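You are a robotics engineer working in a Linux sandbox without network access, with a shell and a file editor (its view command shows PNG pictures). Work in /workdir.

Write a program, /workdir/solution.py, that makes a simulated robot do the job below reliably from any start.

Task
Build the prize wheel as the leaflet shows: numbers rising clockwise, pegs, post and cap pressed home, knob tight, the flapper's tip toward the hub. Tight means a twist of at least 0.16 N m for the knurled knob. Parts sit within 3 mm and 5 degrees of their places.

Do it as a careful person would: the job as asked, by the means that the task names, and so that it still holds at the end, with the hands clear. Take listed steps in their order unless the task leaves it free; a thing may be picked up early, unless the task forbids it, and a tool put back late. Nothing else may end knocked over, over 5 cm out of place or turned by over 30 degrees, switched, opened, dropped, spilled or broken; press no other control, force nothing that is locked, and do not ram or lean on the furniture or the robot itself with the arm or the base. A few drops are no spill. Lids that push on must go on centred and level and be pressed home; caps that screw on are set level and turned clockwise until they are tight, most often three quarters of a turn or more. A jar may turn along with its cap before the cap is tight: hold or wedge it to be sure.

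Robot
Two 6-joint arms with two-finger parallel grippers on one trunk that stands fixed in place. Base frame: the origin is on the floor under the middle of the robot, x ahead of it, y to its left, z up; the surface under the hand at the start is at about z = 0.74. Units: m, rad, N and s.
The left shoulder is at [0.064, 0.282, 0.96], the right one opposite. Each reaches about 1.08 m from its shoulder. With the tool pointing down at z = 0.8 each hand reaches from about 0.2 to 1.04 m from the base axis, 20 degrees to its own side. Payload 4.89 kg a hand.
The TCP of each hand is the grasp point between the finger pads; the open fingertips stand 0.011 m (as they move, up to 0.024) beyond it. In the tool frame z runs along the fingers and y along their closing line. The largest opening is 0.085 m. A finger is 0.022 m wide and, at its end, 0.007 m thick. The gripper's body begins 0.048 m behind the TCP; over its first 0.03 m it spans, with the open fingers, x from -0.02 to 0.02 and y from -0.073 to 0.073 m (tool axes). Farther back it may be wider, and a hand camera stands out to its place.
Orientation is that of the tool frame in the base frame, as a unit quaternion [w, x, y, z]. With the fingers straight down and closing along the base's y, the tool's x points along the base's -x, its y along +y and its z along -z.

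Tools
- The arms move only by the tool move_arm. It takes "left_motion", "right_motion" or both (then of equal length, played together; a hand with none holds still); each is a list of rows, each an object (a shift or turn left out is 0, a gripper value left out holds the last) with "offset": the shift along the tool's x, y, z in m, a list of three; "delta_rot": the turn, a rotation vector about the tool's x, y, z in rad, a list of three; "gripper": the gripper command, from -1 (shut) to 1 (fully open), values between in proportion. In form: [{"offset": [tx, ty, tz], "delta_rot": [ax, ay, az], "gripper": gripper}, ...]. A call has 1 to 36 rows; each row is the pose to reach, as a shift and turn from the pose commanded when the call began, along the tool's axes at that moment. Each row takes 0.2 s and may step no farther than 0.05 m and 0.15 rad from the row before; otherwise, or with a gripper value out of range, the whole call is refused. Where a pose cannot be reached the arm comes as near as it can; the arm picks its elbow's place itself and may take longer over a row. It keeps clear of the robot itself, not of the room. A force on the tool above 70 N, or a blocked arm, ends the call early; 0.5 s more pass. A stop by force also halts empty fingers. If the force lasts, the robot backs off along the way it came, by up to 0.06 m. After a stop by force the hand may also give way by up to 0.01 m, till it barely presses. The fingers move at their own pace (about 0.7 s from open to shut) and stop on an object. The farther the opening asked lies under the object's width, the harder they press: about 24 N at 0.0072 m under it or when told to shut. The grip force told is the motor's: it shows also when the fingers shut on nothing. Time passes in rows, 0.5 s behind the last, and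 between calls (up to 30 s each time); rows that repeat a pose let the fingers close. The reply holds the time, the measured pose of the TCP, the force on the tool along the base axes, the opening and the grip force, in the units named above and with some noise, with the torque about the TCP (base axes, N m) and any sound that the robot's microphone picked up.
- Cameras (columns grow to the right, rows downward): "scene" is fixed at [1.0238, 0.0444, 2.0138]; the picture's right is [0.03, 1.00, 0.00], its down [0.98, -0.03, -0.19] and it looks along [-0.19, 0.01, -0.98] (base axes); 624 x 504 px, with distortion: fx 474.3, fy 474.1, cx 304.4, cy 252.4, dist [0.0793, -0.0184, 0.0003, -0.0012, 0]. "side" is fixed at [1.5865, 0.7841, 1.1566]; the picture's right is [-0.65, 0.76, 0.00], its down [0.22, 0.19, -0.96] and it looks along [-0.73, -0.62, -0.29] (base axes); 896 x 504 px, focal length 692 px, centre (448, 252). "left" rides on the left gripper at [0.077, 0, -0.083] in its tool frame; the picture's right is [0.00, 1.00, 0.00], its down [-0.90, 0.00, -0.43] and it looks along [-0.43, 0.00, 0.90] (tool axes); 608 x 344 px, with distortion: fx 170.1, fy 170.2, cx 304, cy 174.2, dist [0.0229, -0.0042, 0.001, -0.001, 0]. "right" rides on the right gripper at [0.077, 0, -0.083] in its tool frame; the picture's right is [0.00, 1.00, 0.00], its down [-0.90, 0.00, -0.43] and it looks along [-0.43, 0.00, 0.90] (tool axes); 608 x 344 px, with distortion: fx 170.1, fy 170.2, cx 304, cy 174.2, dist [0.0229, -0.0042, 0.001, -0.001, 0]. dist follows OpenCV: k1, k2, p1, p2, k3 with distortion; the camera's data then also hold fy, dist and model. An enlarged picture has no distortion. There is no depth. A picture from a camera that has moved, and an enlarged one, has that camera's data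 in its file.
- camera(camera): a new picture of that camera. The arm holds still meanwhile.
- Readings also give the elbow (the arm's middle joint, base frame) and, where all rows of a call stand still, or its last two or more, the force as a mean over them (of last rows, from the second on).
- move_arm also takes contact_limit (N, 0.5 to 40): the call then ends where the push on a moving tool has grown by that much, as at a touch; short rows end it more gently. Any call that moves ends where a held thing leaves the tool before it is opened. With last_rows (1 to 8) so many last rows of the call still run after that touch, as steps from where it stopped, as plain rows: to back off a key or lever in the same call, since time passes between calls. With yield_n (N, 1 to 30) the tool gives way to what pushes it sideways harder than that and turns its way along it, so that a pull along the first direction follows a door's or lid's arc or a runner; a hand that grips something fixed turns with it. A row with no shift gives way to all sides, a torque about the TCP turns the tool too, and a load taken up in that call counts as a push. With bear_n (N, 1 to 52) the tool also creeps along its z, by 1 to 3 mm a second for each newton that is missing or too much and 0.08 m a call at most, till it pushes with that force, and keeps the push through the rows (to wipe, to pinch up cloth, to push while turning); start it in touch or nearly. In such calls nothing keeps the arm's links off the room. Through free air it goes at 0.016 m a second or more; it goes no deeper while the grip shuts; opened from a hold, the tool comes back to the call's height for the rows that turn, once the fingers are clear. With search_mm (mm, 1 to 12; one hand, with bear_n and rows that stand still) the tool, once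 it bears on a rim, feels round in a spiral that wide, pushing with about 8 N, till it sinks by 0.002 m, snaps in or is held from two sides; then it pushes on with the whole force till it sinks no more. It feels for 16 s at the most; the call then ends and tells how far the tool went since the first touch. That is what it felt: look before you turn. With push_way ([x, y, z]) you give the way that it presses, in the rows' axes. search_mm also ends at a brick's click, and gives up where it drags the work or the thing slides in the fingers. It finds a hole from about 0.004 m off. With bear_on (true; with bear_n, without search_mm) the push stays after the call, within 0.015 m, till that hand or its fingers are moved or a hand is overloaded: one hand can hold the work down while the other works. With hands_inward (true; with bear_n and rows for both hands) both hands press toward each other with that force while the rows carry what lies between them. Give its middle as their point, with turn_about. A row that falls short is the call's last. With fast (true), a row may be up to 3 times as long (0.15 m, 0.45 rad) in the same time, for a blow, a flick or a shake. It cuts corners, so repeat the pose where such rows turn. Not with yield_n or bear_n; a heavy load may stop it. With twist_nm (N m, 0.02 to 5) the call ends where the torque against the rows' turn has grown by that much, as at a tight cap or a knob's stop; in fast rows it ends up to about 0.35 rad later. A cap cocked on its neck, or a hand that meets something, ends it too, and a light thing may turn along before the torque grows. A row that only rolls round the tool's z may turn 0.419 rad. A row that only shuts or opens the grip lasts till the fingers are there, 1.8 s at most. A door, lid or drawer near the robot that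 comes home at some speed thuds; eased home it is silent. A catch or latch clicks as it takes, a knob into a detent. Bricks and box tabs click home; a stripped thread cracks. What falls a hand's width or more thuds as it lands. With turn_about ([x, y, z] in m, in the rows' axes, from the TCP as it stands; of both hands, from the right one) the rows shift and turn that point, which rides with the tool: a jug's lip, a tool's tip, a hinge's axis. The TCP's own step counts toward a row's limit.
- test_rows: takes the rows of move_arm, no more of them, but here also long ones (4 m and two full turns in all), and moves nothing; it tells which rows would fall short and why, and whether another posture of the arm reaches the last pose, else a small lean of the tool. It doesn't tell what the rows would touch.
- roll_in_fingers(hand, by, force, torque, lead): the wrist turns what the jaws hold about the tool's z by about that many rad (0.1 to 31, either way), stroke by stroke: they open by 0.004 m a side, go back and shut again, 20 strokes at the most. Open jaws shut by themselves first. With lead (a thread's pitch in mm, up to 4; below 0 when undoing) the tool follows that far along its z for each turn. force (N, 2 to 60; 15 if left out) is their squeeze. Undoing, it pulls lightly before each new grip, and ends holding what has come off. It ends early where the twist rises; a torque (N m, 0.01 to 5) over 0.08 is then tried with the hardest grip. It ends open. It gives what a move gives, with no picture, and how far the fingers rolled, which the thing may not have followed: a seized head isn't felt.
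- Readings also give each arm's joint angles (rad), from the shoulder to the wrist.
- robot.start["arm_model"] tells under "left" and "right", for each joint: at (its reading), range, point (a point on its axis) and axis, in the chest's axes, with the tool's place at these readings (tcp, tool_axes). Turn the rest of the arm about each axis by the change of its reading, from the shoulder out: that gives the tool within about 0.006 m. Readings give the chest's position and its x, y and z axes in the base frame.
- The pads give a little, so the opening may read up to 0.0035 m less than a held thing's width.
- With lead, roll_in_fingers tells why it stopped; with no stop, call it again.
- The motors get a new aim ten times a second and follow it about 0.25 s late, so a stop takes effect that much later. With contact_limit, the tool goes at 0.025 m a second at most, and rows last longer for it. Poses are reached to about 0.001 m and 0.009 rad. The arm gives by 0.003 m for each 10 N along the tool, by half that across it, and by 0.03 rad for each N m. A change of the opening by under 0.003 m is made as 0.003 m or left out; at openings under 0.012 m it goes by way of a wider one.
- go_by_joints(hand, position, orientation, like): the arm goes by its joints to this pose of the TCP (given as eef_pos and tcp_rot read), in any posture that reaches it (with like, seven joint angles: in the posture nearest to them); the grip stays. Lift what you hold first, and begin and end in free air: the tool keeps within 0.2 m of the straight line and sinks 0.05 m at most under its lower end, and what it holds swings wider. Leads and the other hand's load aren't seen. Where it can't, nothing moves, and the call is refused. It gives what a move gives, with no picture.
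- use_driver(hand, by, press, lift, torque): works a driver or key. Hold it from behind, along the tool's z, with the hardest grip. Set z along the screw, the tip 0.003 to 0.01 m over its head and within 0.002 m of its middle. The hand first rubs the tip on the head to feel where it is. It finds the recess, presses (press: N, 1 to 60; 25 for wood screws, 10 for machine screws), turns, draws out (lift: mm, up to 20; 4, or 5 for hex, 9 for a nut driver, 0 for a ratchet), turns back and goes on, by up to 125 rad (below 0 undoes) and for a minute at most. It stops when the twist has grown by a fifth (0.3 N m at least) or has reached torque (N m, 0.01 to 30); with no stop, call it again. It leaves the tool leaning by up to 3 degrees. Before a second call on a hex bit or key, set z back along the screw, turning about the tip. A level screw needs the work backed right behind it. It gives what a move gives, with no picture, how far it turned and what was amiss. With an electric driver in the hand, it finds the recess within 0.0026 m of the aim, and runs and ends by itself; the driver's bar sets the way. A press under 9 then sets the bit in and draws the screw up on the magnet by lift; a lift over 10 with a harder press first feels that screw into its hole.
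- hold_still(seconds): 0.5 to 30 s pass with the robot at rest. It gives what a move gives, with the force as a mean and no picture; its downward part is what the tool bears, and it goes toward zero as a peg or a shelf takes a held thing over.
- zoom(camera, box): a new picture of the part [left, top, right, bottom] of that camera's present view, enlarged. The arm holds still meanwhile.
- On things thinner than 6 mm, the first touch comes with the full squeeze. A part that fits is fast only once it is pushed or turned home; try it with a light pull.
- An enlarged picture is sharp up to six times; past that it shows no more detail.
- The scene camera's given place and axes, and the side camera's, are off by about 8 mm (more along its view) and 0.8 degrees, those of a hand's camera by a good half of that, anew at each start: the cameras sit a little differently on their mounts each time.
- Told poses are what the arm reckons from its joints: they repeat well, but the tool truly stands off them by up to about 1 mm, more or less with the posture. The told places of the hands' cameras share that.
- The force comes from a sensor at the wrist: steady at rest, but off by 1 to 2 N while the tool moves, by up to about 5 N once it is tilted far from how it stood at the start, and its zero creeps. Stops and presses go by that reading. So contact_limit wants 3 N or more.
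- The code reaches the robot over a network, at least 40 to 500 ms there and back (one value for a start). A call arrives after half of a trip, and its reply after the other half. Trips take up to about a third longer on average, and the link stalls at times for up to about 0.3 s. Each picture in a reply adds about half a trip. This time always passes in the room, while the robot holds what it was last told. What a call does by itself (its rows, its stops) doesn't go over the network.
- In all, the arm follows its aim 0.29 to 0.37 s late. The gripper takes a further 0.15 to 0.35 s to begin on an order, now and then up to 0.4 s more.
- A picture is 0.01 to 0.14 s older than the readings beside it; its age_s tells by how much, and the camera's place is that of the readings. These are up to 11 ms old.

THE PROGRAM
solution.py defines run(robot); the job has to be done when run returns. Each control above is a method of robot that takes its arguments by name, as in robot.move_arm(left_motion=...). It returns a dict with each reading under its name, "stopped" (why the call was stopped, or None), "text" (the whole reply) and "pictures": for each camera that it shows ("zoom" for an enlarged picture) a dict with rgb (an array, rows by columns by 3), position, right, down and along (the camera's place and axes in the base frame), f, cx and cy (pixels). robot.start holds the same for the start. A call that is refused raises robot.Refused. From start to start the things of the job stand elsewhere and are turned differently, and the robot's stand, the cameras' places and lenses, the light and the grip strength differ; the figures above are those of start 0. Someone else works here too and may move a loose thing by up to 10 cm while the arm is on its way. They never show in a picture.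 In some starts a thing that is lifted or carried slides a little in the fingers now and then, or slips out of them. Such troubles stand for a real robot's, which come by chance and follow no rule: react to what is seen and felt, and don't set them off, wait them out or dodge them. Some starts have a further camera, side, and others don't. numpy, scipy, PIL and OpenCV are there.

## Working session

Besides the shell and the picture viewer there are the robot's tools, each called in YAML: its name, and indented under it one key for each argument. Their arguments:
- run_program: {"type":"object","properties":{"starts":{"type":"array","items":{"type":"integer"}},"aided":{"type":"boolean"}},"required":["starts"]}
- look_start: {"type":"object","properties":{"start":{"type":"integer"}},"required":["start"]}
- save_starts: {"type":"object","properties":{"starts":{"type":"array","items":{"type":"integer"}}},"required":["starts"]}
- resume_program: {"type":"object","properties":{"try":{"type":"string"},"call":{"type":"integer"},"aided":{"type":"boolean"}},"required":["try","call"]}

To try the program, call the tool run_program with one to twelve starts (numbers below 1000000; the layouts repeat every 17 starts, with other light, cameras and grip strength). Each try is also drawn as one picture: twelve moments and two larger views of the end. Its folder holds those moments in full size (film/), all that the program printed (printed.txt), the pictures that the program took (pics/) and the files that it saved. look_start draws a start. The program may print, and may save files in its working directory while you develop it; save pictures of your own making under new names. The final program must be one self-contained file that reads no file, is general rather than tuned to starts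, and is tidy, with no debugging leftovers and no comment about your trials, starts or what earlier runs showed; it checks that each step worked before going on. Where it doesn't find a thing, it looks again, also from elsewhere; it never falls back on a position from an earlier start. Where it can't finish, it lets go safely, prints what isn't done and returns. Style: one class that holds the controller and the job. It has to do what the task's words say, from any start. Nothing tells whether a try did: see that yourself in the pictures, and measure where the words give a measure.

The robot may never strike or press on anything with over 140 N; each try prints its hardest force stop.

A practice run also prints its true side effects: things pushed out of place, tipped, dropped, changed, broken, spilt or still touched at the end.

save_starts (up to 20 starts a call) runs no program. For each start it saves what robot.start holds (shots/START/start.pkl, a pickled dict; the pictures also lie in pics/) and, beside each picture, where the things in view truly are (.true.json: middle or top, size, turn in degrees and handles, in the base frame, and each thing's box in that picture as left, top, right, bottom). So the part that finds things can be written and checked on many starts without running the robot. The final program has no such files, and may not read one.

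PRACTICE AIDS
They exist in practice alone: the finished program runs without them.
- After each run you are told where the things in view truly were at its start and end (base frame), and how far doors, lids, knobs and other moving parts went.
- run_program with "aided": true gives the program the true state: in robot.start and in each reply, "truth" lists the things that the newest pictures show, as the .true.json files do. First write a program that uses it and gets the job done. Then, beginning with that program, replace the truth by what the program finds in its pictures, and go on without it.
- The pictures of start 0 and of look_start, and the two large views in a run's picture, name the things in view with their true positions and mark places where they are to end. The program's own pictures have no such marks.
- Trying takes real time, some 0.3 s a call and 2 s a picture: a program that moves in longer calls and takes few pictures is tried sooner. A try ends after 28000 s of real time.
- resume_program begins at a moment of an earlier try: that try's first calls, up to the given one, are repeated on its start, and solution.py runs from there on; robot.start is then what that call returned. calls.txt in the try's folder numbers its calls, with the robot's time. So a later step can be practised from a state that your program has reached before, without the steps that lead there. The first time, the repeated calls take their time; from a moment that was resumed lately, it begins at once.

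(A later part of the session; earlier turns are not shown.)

```bash
cd /workdir && wc -l src/*.py && cat src/b_kit.py
```

```text
   222 src/a_head.py
   213 src/b_kit.py
   153 src/c_link.py
   111 src/d_arm.py
   127 src/e_fit.py
   147 src/f_find.py
   178 src/g_plan.py
   316 src/h_eye.py
   340 src/i_job.py
    89 src/z_dev.py
  1896 total
# ---------------------------------------------------------------- the robot

MIRROR = dict(left=np.array([1, -1, 1]), right=np.ones(3))  # the left arm is the right one's mirror image
SHOULDER = np.array([0.06, -0.42, 0.96])
UPPER_ARM, FOREARM, WRIST_ASIDE, WRIST_LINK, HAND_LENGTH = 0.425, 0.392, 0.134, 0.1, 0.242
JOINT_LIMITS = np.array([(-1.6, 1.6), (-0.7, 1.85), (0.22, 2.6), (-1.25, 1.25), (0.4, 2.74), (-3.0, 3.0)]).T
DOWN = pose(axes=np.diag([-1.0, 1.0, -1.0]))
PARKED = {hand: shift(*MIRROR[hand] * (0.42, -0.45, 1.12)) @ DOWN for hand in HANDS}
# Spheres along upper arm, elbow, forearm and wrist: shares of the two long limbs, the offset to the
# inner side, the share of the wrist's link, and the radius with a margin.
ARM_SPHERES = np.array([*[(k, 0, 0.138, 0, 0.074) for k in np.linspace(0.45, 1, 10)],
                        *[(1, 0, k, 0, 0.064 + 0.07 * k) for k in (0.03, 0.065, 0.1)],
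                        *[(1, k, 0.007, 0, 0.05) for k in np.linspace(0.1, 0.9, 9)], (1, 1, 0, 0, 0.072),
                        *[(1, 1, k, 0, 0.055) for k in (-0.025, 0.05, 0.09)],
                        *[(1, 1, 0.134, k, 0.055) for k in (-0.25, 0.1, 0.5, 1.1)]])
HOVER, CLOSE, WAY_ROOM = 50 * MM, 14 * MM, 20 * MM
TURN_COST, STAGE_COST, DRAG_COST, GRAZE_COST = 1.0, 2.5, 5.0, 6.0
ROW_SHIFT, ROW_TURN = 40 * MM, 0.12
GIVE = np.array([0.15, 0.15, 0.3]) * MM  # of the arm, for each newton
OPEN, PAD_HALF = 85.2 * MM, 11 * MM
GROUND = placed(block((-2000, 2000), (-2000, 2000), (-99, 0), 999).solids, shift(z=TABLE))
HAND = block((-22, 22), (-75, 75), (-85, 25)).solids + block((-60, 100), (-50, 50), (-300, -80)).solids
# What each arm has to keep clear of: the bench, and the other arm with its parked hand.
BODY = {hand: block((-300, 180), (-600, 600), (0, 800), 999).solids + block((-200, 170), across, (800, 1450), 999).solids
        + placed(HAND, PARKED[other]) + placed(HAND, shift(z=-0.12) @ PARKED[other])
        for hand, other, across in (("left", "right", (-550, -180)), ("right", "left", (180, 550)))}


def fingertip(width):
    """How far the fingers reach beyond the TCP at this opening."""
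    return (np.sqrt(57.15 ** 2 - (width / MM / 2 - 6.3) ** 2) - 33.3) * MM


def hand_spheres(width):
    """Spheres (x, y, z, radius) that fill the hand; all but the fingers' hold a margin."""
    y, tip = width / MM / 2, fingertip(width) / MM
    side = [(x, y + 3.3, tip - 3.3 - back, 3.3) for x in (-7.7, -2.6, 2.6, 7.7) for back in (0, 5, 10, 16, 23, 30)]
    side += [(x, y + 8.3, tip - back, 5) for x in (-2.5, 2.5) for back in (11, 18, 26, 34)]
    side += [(x, y + out, tip - back, 12) for x in (-6, 6) for out, back in ((9, 47), (23, 54))]
    side += [(0, y / 2 + 16, tip - 65, 24), (0, y / 2 + 30, tip - 72, 24), (0, 50, -80, 28), (0, 14, -70, 25),
             (-38, 14, -102, 27), (83, 14, -101, 26)]
    middle = [(55, 0, -112, 24), (0, 0, -112, 48), *[(0, 0, -back, 50) for back in (150, 190, 230, 270)]]
    return np.vstack([side, np.array(side) * (1, -1, 1, 1), middle]) * MM


def fingers(width):
    """Solids around the fingers, which hide things from the hand's camera."""
    y, tip = width / MM / 2, fingertip(width) / MM
    parts = ((12, [(y - 0.8, tip + 1), (y + 8, tip + 1), (y + 15, tip - 6), (y + 15, tip - 40), (y - 0.8, tip - 40)]),
             (21, [(y - 3, tip - 36), (y + 30, tip - 40), (76, -70), (0, -70), (0, -47)]))
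    return [solid(np.array([(x, side * y, z) for x in (-half, half) for y, z in outline]) * MM)
            for side in (-1, 1) for half, outline in parts]


# ---------------------------------------------------------------- the kit (measures in mm)

SOCKET, PEG_CIRCLE, SEGMENT_CIRCLE, POST_IN_RACK = 142, 109.4, 73, 112
HOLES = polar(PEG_CIRCLE, np.arange(6) * 60 * DEG)

BASE = joined(lathe([(94, 0), (95, 1), (95, 10), (94.4, 11.4), (93, 12)]),
              block((80, 130), (-17.4, 17.4), (0, 12.3), crisp=False),
              lathe([(18, 0), (18, 21), (17, 22)], (SOCKET, 0)), ring(4.3, 22, (SOCKET, 0)),
              shape(solids=lathe([(92, 12), (30, 22)]).solids),
              lathe([(5, 22), (5, 72)]), lathe([(4.2, 72), (4.2, 82.5), (3, 84)]))
BEARING = joined(lathe([(23.4, 0), (24, 0.6), (24, 9.2), (23.2, 10)]), ring(23.2, 10), ring(6.7, 10))
WHEEL = joined(lathe([(118, 0), (118, 12)], crisp=(1,)), lathe([(19, 12), (19, 23.2), (18.2, 24)]),
               ring(5.8, 24))
MOUTHS = joined(*[ring(3.1, 12, at) for at in HOLES])
RIBS = shape([moved(block((42, 98), (-1.4, 1.4), (12, 14.5), 3.0, False), spin).edges for spin in spins(6)])
SEGMENT = prism(np.vstack([polar(98.5, np.linspace(-28.8, 28.8, 13) * DEG), [(45.8, 24), (45.8, -24)]])
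                - (SEGMENT_CIRCLE, 0), 0, 11.4)
PEG = joined(lathe([(1.8, 0), (3, 1.5), (3, 10)]), lathe([(5, 10), (5, 34.3), (3.7, 36)]))
COVER = joined(lathe([(55, 0), (55, 4.2), (54.4, 4.8)]), ring(47, 4.8), ring(50, 4.8),
               lathe([(19.8, 4.8), (19.8, 15.2), (19, 16)]), ring(5.8, 16))
KNOB = joined(lathe([(15.3, 0), (16.3, 1), (16.3, 11.5), (14.4, 14.7), (7.2, 17)]), ring(4.6, 0, face=-1))
POST = joined(lathe([(2.6, -14), (4, -12.5), (4, 0)]), lathe([(8, 0), (8, 35)], crisp=(1,)),
              lathe([(3.5, 35), (3.5, 51), (2.2, 53)]))
FLAPPER = joined(lathe([(9.8, 0), (10.5, 0.8), (10.5, 9.3), (9.8, 10)]), ring(3.9, 10),
                 prism([(5, -8.3), (39.6, -1), (39.6, 1), (5, 8.3)], 0, 10, 1.3, False))
CAP = lathe([(8.3, 0), (9, 0.7), (9, 12), (4.9, 15.7)])
RACK = block((-133, 133), (-15, 15), (0, 15))
LEAN = turn(y=61 * DEG)
LEAFLET = shape([block((-308, 0), (-210, 210), (-2, 0), 5.0).edges], solids=[
    solid(np.array([(x, y, z) for x, z in ((0, 0), (-308, 0), (-118, -212)) for y in (-210, 210)]) * MM, 3)])

# Brightness, red over green and green over blue, as log ratios to the bare table: middle and spread.
COLOURS = dict(
    red=((-0.95, 1.35, 0.1), (0.7, 0.65, 0.45)), yellow=((-0.42, 0.14, 1.65), (0.35, 0.15, 0.65)),
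    green=((-0.86, -1.45, 0.4), (0.45, 0.65, 0.3)), white=((0.33, -0.05, -0.1), (0.2, 0.07, 0.08)),
    blue=((-0.7, -1.15, -0.77), (0.45, 0.55, 0.35)), orange=((-0.6, 0.6, 1.25), (0.45, 0.2, 0.7)),
    wood=((-0.3, 0.165, 0.45), (0.6, 0.1, 0.3)), brass=((-0.7, 0.16, 1.05), (1.2, 0.2, 0.72)),
    steel=((-0.45, -0.13, -0.19), (1.1, 0.11, 0.12)), black=((-1.35, -0.07, -0.15), (0.8, 0.28, 0.38)),
    enamel=((-1.05, -0.58, 0.0), (0.75, 0.48, 0.22)), teak=((-0.7, 0.22, 0.13), (0.9, 0.14, 0.22)),
    rubber=((-1.4, -0.19, -0.29), (0.85, 0.22, 0.24)))


def grasps(width, low, angles=(0,), tilts=(0, 12, 24, 35, 45), at=(0, 0), askew=0, pad=-8):
    """Tool poses over a resting part. The closing line is level, at one of the angles to the part's
    y; the tool leans about it by a tilt, either way, and the pads end low above the part's foot.
    Leaning pads touch it that far from their middle. Fingers that come askew need a wider span and
    turn the part square as they close."""
    tip, out = fingertip(width * MM), []
    for angle, tilt in grid(angles, np.union1d(tilts, np.negative(tilts))) * DEG:
        tool = turn(z=angle) @ DOWN @ turn(y=tilt)
        touch = carry(tool, np.array([pad * MM * np.clip(tilt / (15 * DEG), -1, 1), 0, tip - 3 * MM]))
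        lowest = carry(tool, np.array([(side * PAD_HALF, 0, tip) for side in (-1, 1)]))[:, 2].min()
        there, tool = shift(*np.array(at) * MM), shift(*-touch[:2], low * MM - lowest) @ tool
        out.append(Record(tool=there @ turn(z=askew * DEG) @ tool, square=there @ tool, width=width * MM, tilt=tilt,
                          span=width * MM + 2 * PAD_HALF * abs(askew) * DEG, rough=False))
    return out


def kind(body, colour, turns=1, holds=(), rough=(), rest=np.eye(4), pulls=range(0, 360, 15), righted=None):
    """A sort of thing. It rests on the table in the pose rest, and turns headings tell it apart.
    The rough grasps only serve to get it out of a tight place, and so do a fingertip's pulls, in these
    directions. A part that is upside down has to be laid down righted before it can be fitted."""
    corners = np.vstack([s.corners for s in body.solids])
    holds = [Record(**{**vars(hold), "tool": inverse(rest) @ hold.tool, "square": inverse(rest) @ hold.square, "rough": k > 0})
             for k, some in enumerate((holds, rough)) for hold in some]
    return Record(body=body, colour=colour, turns=turns, holds=holds, rest=rest, pulls=np.array(pulls) * DEG,
                  lying=abs(rest[2, 2]) < 0.1, righted=righted, corners=corners, radius=norm(carry(rest, corners)[:, :2]).max())


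def tipped(height, angle, middle):
    """How a part rests that is tipped by an angle, with a point of its axis at a height."""
    return shift(z=height * MM) @ turn(y=angle * DEG) @ shift(z=-middle * MM)


PEG_HOLDS = grasps(10, 0.8, (0, 180), (0, 15, 25, 35, 45), (9, 0)) + grasps(10, 0.8, (0, 180), (0, 20), (-2, 0)) \
    + [hold for y in (-7, 0, 7) for hold in grasps(36, 1, (90, 270), (0,), (-2, y))] \
    + grasps(36, 0.8, (90, 270), (20, 40), (-2, 0))
PEG_ROUGH = [hold for x in (-3, 4, 11) for askew in (-32, -16, 16, 32)
             for hold in grasps(10, 0.8, (0, 180), (0, 15, 30, 45), (x, 0), askew)] \
    + [hold for x in (-12, 18) for askew in (-20, 0, 20) for hold in grasps(10, 0.8, (0, 180), (0,), (x, 0), askew)] \
    + [hold for width, x in ((6, -16), (10, -8), (10, 12)) for askew in (-22, 0, 22)
       for hold in grasps(width, 0.8, (0, 180), (40,), (x, 0), askew)]
SEGMENTS = [f"segment {k + 1}" for k in range(6)]
PEGS = [f"peg {k + 1}" for k in range(6)]
MAST = ["post", "flapper", "cap"]
KINDS = dict(
    base=kind(BASE, "enamel", 24),
    wheel=kind(WHEEL, "wood", 1, grasps(38, 14)),
    rack=kind(RACK, "teak", 72),
    leaflet=kind(LEAFLET, None, 48, rest=LEAN),
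    cover=kind(COVER, "black", 1, grasps(39.6, 6.8)),
    **{name: kind(SEGMENT, colour, 36, grasps(52.7, 5.5, (90, 270), at=(-0.9, 0)))
       for name, colour in zip(SEGMENTS, ("red", "yellow", "green", "white", "blue", "orange"))},
    post=kind(POST, "steel", 1, grasps(16, 12, tilts=(0, 12, 24)), pulls=()),
    bearing=kind(BEARING, "steel", 1, grasps(48, 1.8), grasps(48, 0.8, tilts=(38, 48), pad=4)),
    knob=kind(KNOB, "brass", 1, grasps(32.6, 3.5), grasps(32.6, 0.8, tilts=(38, 48), pad=9)),
    flapper=kind(FLAPPER, "red", 24, grasps(21, 1.8, (0, 180))),
    cap=kind(CAP, "rubber", 1, grasps(18, 2.5), grasps(18, 0.8, tilts=(38, 48), pad=9), pulls=()),
    **dict.fromkeys(PEGS, kind(PEG, "brass", 24, PEG_HOLDS, PEG_ROUGH, tipped(5, 90, 20), pulls=())))
# The other ways in which a part may come to rest when it has fallen.
FALLEN = dict(
    post=[kind(POST, "steel", 24, grasps(16, 1, (0, 180), (0, 25, 35, 45), (6, 0)),
               [hold for x in (-10, 8) for askew in (-25, 0, 25) for hold in grasps(16, 1, (0, 180), (0, 35), (x, 0), askew)],
               tipped(8, 90, 20), pulls=())],
    knob=[kind(KNOB, "brass", 24, grasps(32.6, 6, (0, 180), (0, 45), (9, 0)), rest=tipped(16.3, 90, 8), pulls=()),
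          kind(KNOB, "brass", 1, grasps(32.6, 1, tilts=(45,), pad=0), rest=tipped(0, 180, 17), righted=tipped(16.3, 90, 8))],
    flapper=[kind(FLAPPER, "red", 24, rest=shift(-14 * MM, 5 * MM, 10.5 * MM) @ turn(y=13.8 * DEG) @ turn(x=90 * DEG), pulls=(90, 270))],
    cap=[kind(CAP, "rubber", 24, grasps(18, 1, (0, 180), (0, 35, 45), (5, 0)), rest=tipped(9, 90, 8), pulls=()),
         kind(CAP, "rubber", 24, grasps(18, 1, (0, 180), (25, 35), (-1, 0), pad=0), rest=tipped(9, 139, 8), pulls=(), righted=tipped(9, 90, 8)),
         kind(CAP, "rubber", 1, grasps(18, 1, tilts=(45,), pad=3), rest=tipped(0, 180, 15.7), pulls=(), righted=tipped(9, 90, 8))])

# Where each part belongs: on which thing, and the poses in its frame that would do.
ROUND = spins(24)
SEATS = dict(
    bearing=("base", shift(z=22 * MM) @ ROUND),
    wheel=("base", shift(z=32 * MM) @ ROUND),
    cover=("base", shift(z=56 * MM) @ ROUND),
    knob=("base", shift(z=72 * MM) @ ROUND),
    post=("base", shift(SOCKET * MM, 0, 21.5 * MM) @ ROUND),
    flapper=("post", np.array([shift(z=35 * MM) @ turn(z=np.pi)])),
    cap=("post", shift(z=45 * MM) @ ROUND),
    **dict.fromkeys(SEGMENTS, ("wheel", turn(z=30 * DEG) @ spins(6) @ shift(SEGMENT_CIRCLE * MM, 0, 12 * MM))),
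    **dict.fromkeys(PEGS, ("wheel", np.vstack([shift(*at * MM, 2 * MM) @ ROUND for at in HOLES]))))
# Heights over each part's seat: where it first meets a rim, under which it has gone in, to which the hand
# lowers it at most, and under which a pushing fingertip shows it to be home, if it is pressed or screwed there.
FITTINGS = {name: Record(entry=entry * MM, within=within * MM, lowest=lowest * MM, home=home and home * MM)
            for names, entry, within, lowest, home in (
                (["bearing"], 62, 4, -8, None), (["wheel"], 52, 4, -8, None), (SEGMENTS, 4, 2.2, -8, None),
                (PEGS, 10, 6.3, -8, -2.8), (["cover"], 28, 4, -8, None), (["knob"], 12, 10.8, -8, 6),
                (["post"], 14, 6, -8, 1), (["flapper"], 18, 5, -8, None), (["cap"], 8, 5, 3, 1)) for name in names}
THREAD_LEAD, TIGHT, WHEEL_PLAY = 1.25, 0.24, 0.7 * MM
# The pushes that a part gets till it is home: the force, and the reach of a wiggle that frees it if it is cocked.
WIGGLE = polar(np.sin(np.arange(30) * 36 * DEG), np.arange(30) * 6 * DEG)
PUSHES = [(12, 0), (20, 0), (24, 1.2 * MM), (30, 1.7 * MM), (36, 2 * MM)]
# Grasps for turning the things that are fitted, each with the alike poses that it may be taken in.
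HANDLES = {name: Record(width=holds[0].width, tools=np.vstack([poses @ hold.tool for hold in holds])) for name, poses, holds in (
    ("hub", ROUND, grasps(38, 18, tilts=(0,))), ("peg", spins(6), grasps(10, 26, (0, 180), (0,), (PEG_CIRCLE, 0))),
    ("knob", ROUND, grasps(32.6, 5.5, tilts=(0,))), ("flapper", spins(2), grasps(21, 1.8, tilts=(0, 12))))}
# How a part may have moved between the pads, in the tool's axes: how unlikely that is, the twists
# to try, and the likely rest of the twist.
ASIDE = span(1 * MM, 0.5 * MM)
SLIPS = [(doubt, twists, np.c_[[x * MM, 0.5 * MM, z * MM, 0.003, swing, 0.02]]) for doubt, twists, x, z, swing in (
    (0.0, grid(span(2.1 * MM, 0.5 * MM), ASIDE) @ [(0.78, 0, 0.62, 0, 0, 0), (0, 1, 0, 0, 0, 0)], 0.5, 0.2, 0.003),
    (0.03, grid(span(10 * MM, 0.7 * MM), ASIDE, *[[0]] * 4), 2, 0.2, 0.003),
    (0.06, grid([0], ASIDE, span(10 * MM, 0.7 * MM), [0], [0], [0]), 0.2, 2, 0.003),
    (0.18, grid(span(10 * MM, 1 * MM), [0], span(9 * MM, 1.5 * MM), [0], span(0.24, 0.06), [0]), 2, 2, 0.05))]
STEPS = [["bearing"], ["wheel"], *[[name] for name in SEGMENTS], PEGS, ["cover"], ["knob"], ["post"], ["flapper"], ["cap"]]
MOST_SETBACKS, MOST_MOVES = 10, 40  # for one part
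SKIRT = lathe([(118, -32), (118, 0)]).solids + lathe([(103, 12), (103, 16)]).solids
BUILT = lathe([(121, 0), (121, 46)]).solids + lathe([(116, 46), (116, 72)]).solids

# ---------------------------------------------------------------- pictures

COLOUR_PLANES = np.array([[0.25, 0.25, 0.25], [0.9, -0.9, 0], [0.5, 0.5, -1.0]], np.float32)
TONE_PLANES = np.array([[1 / 3, 1 / 3, 1 / 3], [1, -1, 0], [0, 1, -1]], np.float32)
DARK, GAMMA, EDGE_FLOOR, PIXEL_SHIFT = 14, 1.5, 0.012, -0.5
CELL, CHART_CORNER, CHART_SIZE, CHART_LEVEL = 2 * MM, np.array([0.1, -0.85]), (600, 850), TABLE + 9 * MM
```

```bash
cd /workdir && cat src/i_job.py
```

```text
    # ------------------------------------------------------------ handling

    def opening(self, hand, tool, width, solids):
        """The widest useful opening around a part for which the fingers have room."""
        for spare in np.array([20, 14, 10, 8]) * MM:
            if self.room(hand, tool[None], hand_spheres(width + spare), solids).min() > 2.5 * MM:
                return width + spare
        return width + 6 * MM

    @staticmethod
    def alike(name, T, like):
        """Of the poses that are all the same as T for a round part, the one nearest to like."""
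        return T @ turn(z=heading(inverse(T) @ like)) if KINDS[name].turns == 1 or name in PEGS else T

    def lift(self, hand, height=HOVER):
        self.relax(hand)
        self.go(hand, shift(z=height) @ self.tool(hand), pace=0.5)

    def descend(self, hand, tool, width, name):
        """Brings the open fingers down around a thing."""
        over = max(s.corners[:, 2].max() for s in self.things[name].solids) - tool[2, 3] + fingertip(width)
        self.go(hand, shift(z=max(over, 10 * MM) + 6 * MM) @ tool, width)
        self.slide(hand, tool, contact_limit=6)
        self.note("at grasp", twist_between(tool, self.tool(hand)) / MM, self.force(hand))
        if self.tool(hand)[2, 3] > tool[2, 3] + 2.5 * MM:
            raise Trouble(f"the fingers met something at the {name}")
        self.relax(hand)

    def take(self, move):
        """Looks at a part from above, grips it and lifts it. Returns False if it lies otherwise than planned."""
        hand, name, hold, sort = move.hand, move.name, move.hold, self.things[move.name].sort
        self.travel(hand, shift(z=HOVER + sort.rest[2, 3]) @ move.part @ hold.tool, hold.span + 20 * MM)
        self.measure(hand, name)
        part = self.alike(name, self.things[name].T, move.part)
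        tool, solids = part @ hold.tool, self.solids([name])
        if norm(twist_between(move.part, part)[3:]) > 0.5 or np.isinf(self.effort(hand, tool[None], hold.span + 6 * MM, solids)):
            return False
        self.descend(hand, tool, self.opening(hand, tool, hold.span, solids), name)
        if hold.rough:  # the pads' corners have to be right down on the table
            self.slide(hand, shift(z=-4 * MM) @ tool, contact_limit=3)
            self.relax(hand)
        self.grip(hand, 0)
        self.note("grip", self.width(hand), hold.width, self.force(hand))
        if not hold.width - 4 * MM < self.width(hand) < hold.span + 2 * MM:
            self.ghosts.append(part[:3, 3])
            raise Trouble(f"the fingers missed the {name}")
        grip = inverse(self.tool(hand)) @ tool @ inverse(hold.square)
        grip[1, 3] = inverse(hold.square)[1, 3]
        self.held = Record(hand=hand, name=name, grip=grip, width=hold.width, rest=sort.rest)
        if self.fitted("wheel"):
            self.draw_out(hand)
        self.lift(hand)
        return True

    def draw_out(self, hand):
        """Draws the held part out from under the wheel, if it reaches under its rim."""
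        points = carry(self.tool(hand), self.load_spheres()[:, :3]) - self.things["wheel"].T[:3, 3]
        depth = KINDS["wheel"].radius + 3 * MM - norm(points[points[:, 2] < 0, :2]).min(initial=1)
        if depth > 0:
            self.lift(hand, 5 * MM)
            self.go(hand, shift(*1.2 * depth * unit(points.mean(0)[:2])) @ self.tool(hand), pace=0.5)

    def let_go(self):
        """Opens the fingers and lifts them off."""
        hand, name = self.held.hand, self.held.name
        self.relax(hand)
        self.held = None
        self.grip(hand, self.opening(hand, self.tool(hand), self.width(hand) + 1.5 * MM, self.solids([name])))
        self.lift(hand)

    def height_over(self, place):
        return self.things[self.held.name].T[2, 3] - place[2, 3]

    def set_down(self, place):
        """Lays the held part on a free place of the table."""
        hand, name, planned = self.held.hand, self.held.name, place @ inverse(self.held.grip)
        self.travel(hand, shift(z=25 * MM) @ planned)
        self.slide(hand, shift(z=-6 * MM) @ planned, contact_limit=4)
        self.note("laid", name, self.height_over(place) / MM)
        self.let_go()
        self.set_thing(name, place)

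    def lay_aside(self):
        """Lays the held part down wherever the hand can do so best."""
        hand, name = self.held.hand, self.held.name
        places = np.vstack([shift(*spot, TABLE) @ spins(12) @ self.held.rest for spot in self.free_spots(name)])
        costs = self.effort(hand, places @ inverse(self.held.grip), self.held.width + 8 * MM, self.solids([name]))
        self.set_down(places[costs.argmin()])

    def bear(self, hand, force, tools=None, **options):
        """Bears straight down with a force, in one place or along a way."""
        self.move(hand, tools or [self.tool(hand)] * 6, bear_n=force, push_way=(-self.tool(hand)[2, :3]).tolist(), **options)

    def drag(self, move):
        """Pulls a part over the table with the shut fingertips."""
        hand, name, before = move.hand, move.name, self.middle(move.name)
        self.travel(hand, shift(z=HOVER) @ move.tool, OPEN / 2)
        self.measure(hand, name)
        tool = shift(*self.middle(name) - before) @ move.tool
        self.go(hand, shift(z=CLOSE) @ tool, 0)
        if not self.slide(hand, shift(z=-5 * MM) @ tool, contact_limit=4):
            raise Trouble(f"the fingertips missed the {name}")
        self.bear(hand, 4)
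        self.bear(hand, 4, list(self.line(self.tool(hand), move.step @ self.tool(hand))[::2]))
        self.set_thing(name, move.step @ self.things[name].T)
        self.lift(hand)
        self.survey()

    def goal_for(self, place, planned):
        """The tool's pose that brings the held part to a place, near to the planned pose of the tool."""
        return self.alike(self.held.name, place, planned @ self.held.grip) @ inverse(self.held.grip)

    def rocked(self, name, place):
        """A peg's place as it leans when the wheel rocks under the push on its rim."""
        if name not in PEGS:
            return place
        axis = np.cross(UP, unit((place - self.things["wheel"].T)[:3, 3]))
        return nudged(place @ shift(z=10 * MM), np.r_[0, 0, 0, axis * 2 * DEG]) @ shift(z=-10 * MM)

    def insert(self, place, planned, search):
        """Lowers the held part into a place, with a last look at it just before it can meet a rim.
        Returns whether it went in."""
        hand, name, fitting = self.held.hand, self.held.name, FITTINGS[self.held.name]
        self.slide(hand, shift(z=fitting.entry + 8 * MM) @ self.goal_for(place, planned), contact_limit=5)
        self.measure_load()
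        goal = self.goal_for(place, planned)
        if not self.possible(hand, goal, self.held.width, self.solids([name])):
            raise Trouble(f"the {name} has slid too far in the fingers")
        over, end = shift(z=fitting.entry + 5 * MM) @ goal, shift(z=fitting.lowest) @ goal
        self.follow(hand, [*self.line(self.tool(hand), over), *self.line(over, end)], contact_limit=5)
        self.note("down", name, self.height_over(place) / MM, self.force(hand), twist_between(goal, self.tool(hand)) / MM)
        if search and self.height_over(place) > fitting.within:
            self.bear(hand, 8, search_mm=4)
            self.relax(hand)
            self.slide(hand, shift(z=min(fitting.lowest - self.height_over(place), 0)) @ self.tool(hand), contact_limit=5)
            self.note("searched", name, self.height_over(place) / MM, self.force(hand), twist_between(goal, self.tool(hand)) / MM)
        return -6.5 * MM < self.height_over(place) < fitting.within

    def fit(self, move):
        """Brings the held part into its seat, lets it go and checks it there."""
        hand, name, host = move.hand, move.name, SEATS[move.name][0]
        eye = (move.seat @ move.hold.tool @ self.mount[hand])[2, 3] - move.seat[2, 3]
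        above = shift(z=max(FITTINGS[name].entry + 30 * MM, 75 * MM - eye))
        self.focus = name
        self.home.discard(name)
        for attempt in range(3):
            self.travel(hand, above @ self.things[host].T @ move.seat @ move.hold.tool)
            self.measure_seat(hand, name)
            place = self.things[host].T @ move.seat
            if self.insert(self.rocked(name, place), place @ move.hold.tool, attempt > 0):
                self.let_go()
                seat = self.alike(name, move.seat, np.eye(4))
                self.set_thing(name, self.things[host].T @ seat, seat)
                self.inspect(hand, name)
                return
            self.lift(hand, above[2, 3] - self.height_over(place))
        raise Trouble(f"the {name} doesn't go into its seat")

    def handiest(self, name, tools, width, angles=(0,)):
        """Of the tool's poses in a fitted thing's frame, the one that serves best while the thing, or the
        wheel that carries it, turns by the angles. Returns the effort, the hand and the pose."""
        T = self.things[name].T
        axle = self.things["wheel"].T if name in PEGS else T
        ways = np.array([axle @ turn(z=angle) @ inverse(axle) @ T for angle in angles])[:, None] @ tools
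        options = []
        for hand in HANDS:
            joints = self.joints_for(hand, ways)
            costs = self.effort(hand, ways.reshape(-1, 4, 4), width, self.solids([name, *PEGS])).reshape(len(ways), -1).max(0)
            costs += 0.1 * np.abs(joints[0] - self.joints_for(hand, self.tool(hand))).sum(1)
            costs[(np.abs(np.diff(joints[..., 5], axis=0)) > 1).any(0)] = np.inf
            options.append((costs.min(), hand, tools[costs.argmin()]))
        return min(options, key=lambda option: option[0])

    def reach_for(self, name, tools, width, angles=(0,)):
        """Brings the handier hand over a fitted thing. Returns it and its best pose in the thing's frame."""
        cost, hand, tool = self.handiest(name, tools, width, angles)
        if np.isinf(cost):
            raise Trouble(f"no hand can get at the {name}")
        above = shift(z=40 * MM) @ self.things[name].T @ tool
        self.travel(hand, above, width)
        self.inspect(hand, name)
        self.travel(hand, above, width)
        return hand, tool

    def spin(self, name, angle):
        """Turns the wheel on its axle or the flapper on its pin."""
        handle = HANDLES[name if name == "flapper" else "peg" if self.fitted("cover") else "hub"]
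        shares, width = np.linspace(0, 1, int(abs(angle) / (8 * DEG)) + 2), handle.width + 8 * MM
        goal = self.things[name].T @ turn(z=angle)
        hand, tool = self.reach_for(name, handle.tools, width, angle * shares)
        start = self.things[name].T
        angle += wrap(heading(inverse(start) @ goal) - angle)
        self.descend(hand, start @ tool, width, name)
        self.grip(hand, handle.width - 3 * MM)
        self.follow(hand, [start @ turn(z=angle * share) @ tool for share in shares], pace=0.7)
        self.note("turned", self.force(hand), self.reading[hand + "_ft_torque"])
        self.grip(hand, width)
        self.move_thing(name, start @ turn(z=angle))
        self.lift(hand)
        self.inspect(hand, name)

    def tighten(self):
        """Screws the knob down till it is tight."""
        handle = HANDLES["knob"]
        hand, tool = self.reach_for("knob", handle.tools, handle.width + 8 * MM, span(0.9, 0.45))
        tool = self.things["knob"].T @ tool
        self.slide(hand, shift(z=28 * MM) @ tool)
        for _ in range(6):
            joints = np.linspace(self.joints_for(hand, self.tool(hand)), self.joints_for(hand, tool), 30)
            self.follow(hand, self.arm_at(hand, joints)[0], contact_limit=6)
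            reply = self.call("roll_in_fingers", hand=hand, by=17, lead=THREAD_LEAD, torque=TIGHT, force=30)
            self.note("rolled", twist_between(tool, self.tool(hand)) / MM, self.force(hand))
            if reply["stopped"]:
                self.lift(hand)
                return
        raise Trouble("the knob doesn't get tight")

    def secure(self, name):
        """Presses or screws a part home. It is home once it snaps, or if it ends low enough under the fingertips."""
        tops = ROUND @ shift(z=KINDS[name].corners[:, 2].max()) @ DOWN @ shift(z=-fingertip(0))
        if name == "knob":
            self.tighten()
        elif name in PEGS and self.handiest(name, tops, 0)[0] > 2 * TURN_COST:
            angles = np.array([-90, -60, -30, 30, 60, 90]) * DEG
            self.spin("wheel", min(angles, key=lambda angle: self.handiest(name, tops, 0, [angle])[0] + 0.1 * abs(angle)))
        hand, tool = self.reach_for(name, tops, 0)
        tool, self.focus = self.things[name].T @ tool, name
        self.go(hand, shift(z=14 * MM) @ tool)
        if not self.slide(hand, shift(z=-10 * MM) @ tool, contact_limit=5):
            self.forget(name)
            raise Trouble(f"the fingertips missed the {name}")
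        self.note("touched", name, twist_between(tool, self.tool(hand)) / MM, self.force(hand))
        for force, reach in [(6, 0)] if name == "knob" else PUSHES:
            self.move(hand, [shift(*self.force(hand) * GIVE * (1, 1, 0)) @ self.tool(hand)])
            strokes = [shift(*reach * at) @ self.tool(hand) for at in WIGGLE if reach]
            self.bear(hand, force, [self.tool(hand)] * 3 + strokes + [self.tool(hand)] * 3)
            self.note("pressed", name, force, name in self.home, twist_between(tool, self.tool(hand)) / MM, self.force(hand))
            if name in self.home:
                break
        if self.tool(hand)[2, 3] - tool[2, 3] < FITTINGS[name].home:
            self.home.add(name)
        self.lift(hand, 40 * MM)
        self.inspect(hand, name)
        if name not in self.home:
            raise Trouble(f"the {name} doesn't go home")

    # ------------------------------------------------------------ the job

    def advance(self, names):
        """Makes the next move toward fitting the easiest of some alike parts."""
        if self.missing(names) == names:
            raise Trouble(f"the {names[0]} isn't to be seen")
        move = self.choose([name for name in names if name in self.things])
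        self.note("plan", move)
        if hasattr(move, "step"):
            self.drag(move)
        elif getattr(move, "turn", 0):
            self.spin("wheel", move.turn)
        elif not self.take(move):
            return
        elif hasattr(move, "place"):
            self.set_down(move.place)
        else:
            self.fit(move)

    def turn_due(self, name):
        """How far the wheel has to turn for its blue segment to face the post, or the flapper for its tip
        to face the hub."""
        T, goal = (self.things[SEGMENTS[4]].T, 0) if name == "wheel" else (self.things[name].T, np.pi)
        return wrap(goal - heading(inverse(self.things["base"].T) @ T))

    def undone(self):
        return [name for name in sum(STEPS, []) if not self.fitted(name) or not (FITTINGS[name].home is None or name in self.home)]

    def due(self):
        """The parts that the leaflet's first open step still asks for."""
        return next(filter(None, ([name for name in names if name in self.undone()] for names in STEPS)), [])

    def next_move(self):
        """Does the next thing of the leaflet's first open step."""
        if self.table is None:
            self.get_bearings()
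        if self.due() == ["cover"]:
            self.review(SEGMENTS)
        due = self.due()
        loose = [name for name in due if not self.fitted(name)]
        if self.fitted("flapper") and abs(self.turn_due("flapper")) > 2.5 * DEG:
            self.spin("flapper", self.turn_due("flapper"))
        elif loose in (["cover"], ["flapper"]) and abs(self.turn_due("wheel")) > 5 * DEG:
            self.spin("wheel", np.clip(self.turn_due("wheel"), -120 * DEG, 120 * DEG))
        elif loose:
            self.advance(loose)
        else:
            self.secure(due[0])
        if due and not self.due():
            self.review(["flapper"])

    def finished(self):
        return not self.undone() and abs(self.turn_due("flapper")) <= 2.5 * DEG

    def clear_hands(self):
        """Gets the hands empty and away from all things."""
        for hand in HANDS:
            if self.tool(hand)[2, 3] < TABLE + 0.14:
                if not self.held and self.reading[hand + "_finger_force"] > 2:
                    self.grip(hand, self.width(hand) + 8 * MM)
                self.relax(hand)
                self.go(hand, self.arm_at(hand, self.column(hand, self.tool(hand), TABLE + 0.15))[0], pace=0.5)
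        if self.held:
            self.lay_aside()
        self.park()

    def build(self):
        """Works through the leaflet. After a setback it clears the hands and takes stock."""
        self.rise()
        troubled, moves, fewest = False, 0, np.inf
        while not self.finished() and self.doubt < MOST_SETBACKS and moves < MOST_MOVES:
            try:
                if troubled:
                    self.clear_hands()
                    if self.table is not None:
                        self.survey()
                troubled, moves = False, moves + 1
                self.checkpoint()
                self.next_move()
            except Trouble as trouble:
                print(f"Setback: {trouble}.")
                troubled, self.doubt = True, self.doubt + 1
            left = len(self.undone()) + sum(not self.fitted(name) for name in SEATS)
            if left < fewest:
                self.doubt, self.ghosts, moves, fewest = 0, [], 0, left
        try:
            self.clear_hands()
        except Trouble as trouble:
            print(f"The hands aren't clear: {trouble}.")
        print("The prize wheel is built." if self.finished() else f"Not done: {', '.join(self.undone()) or 'aiming the flapper'}.")


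def run(robot):
    WheelBuilder(robot).build()
```

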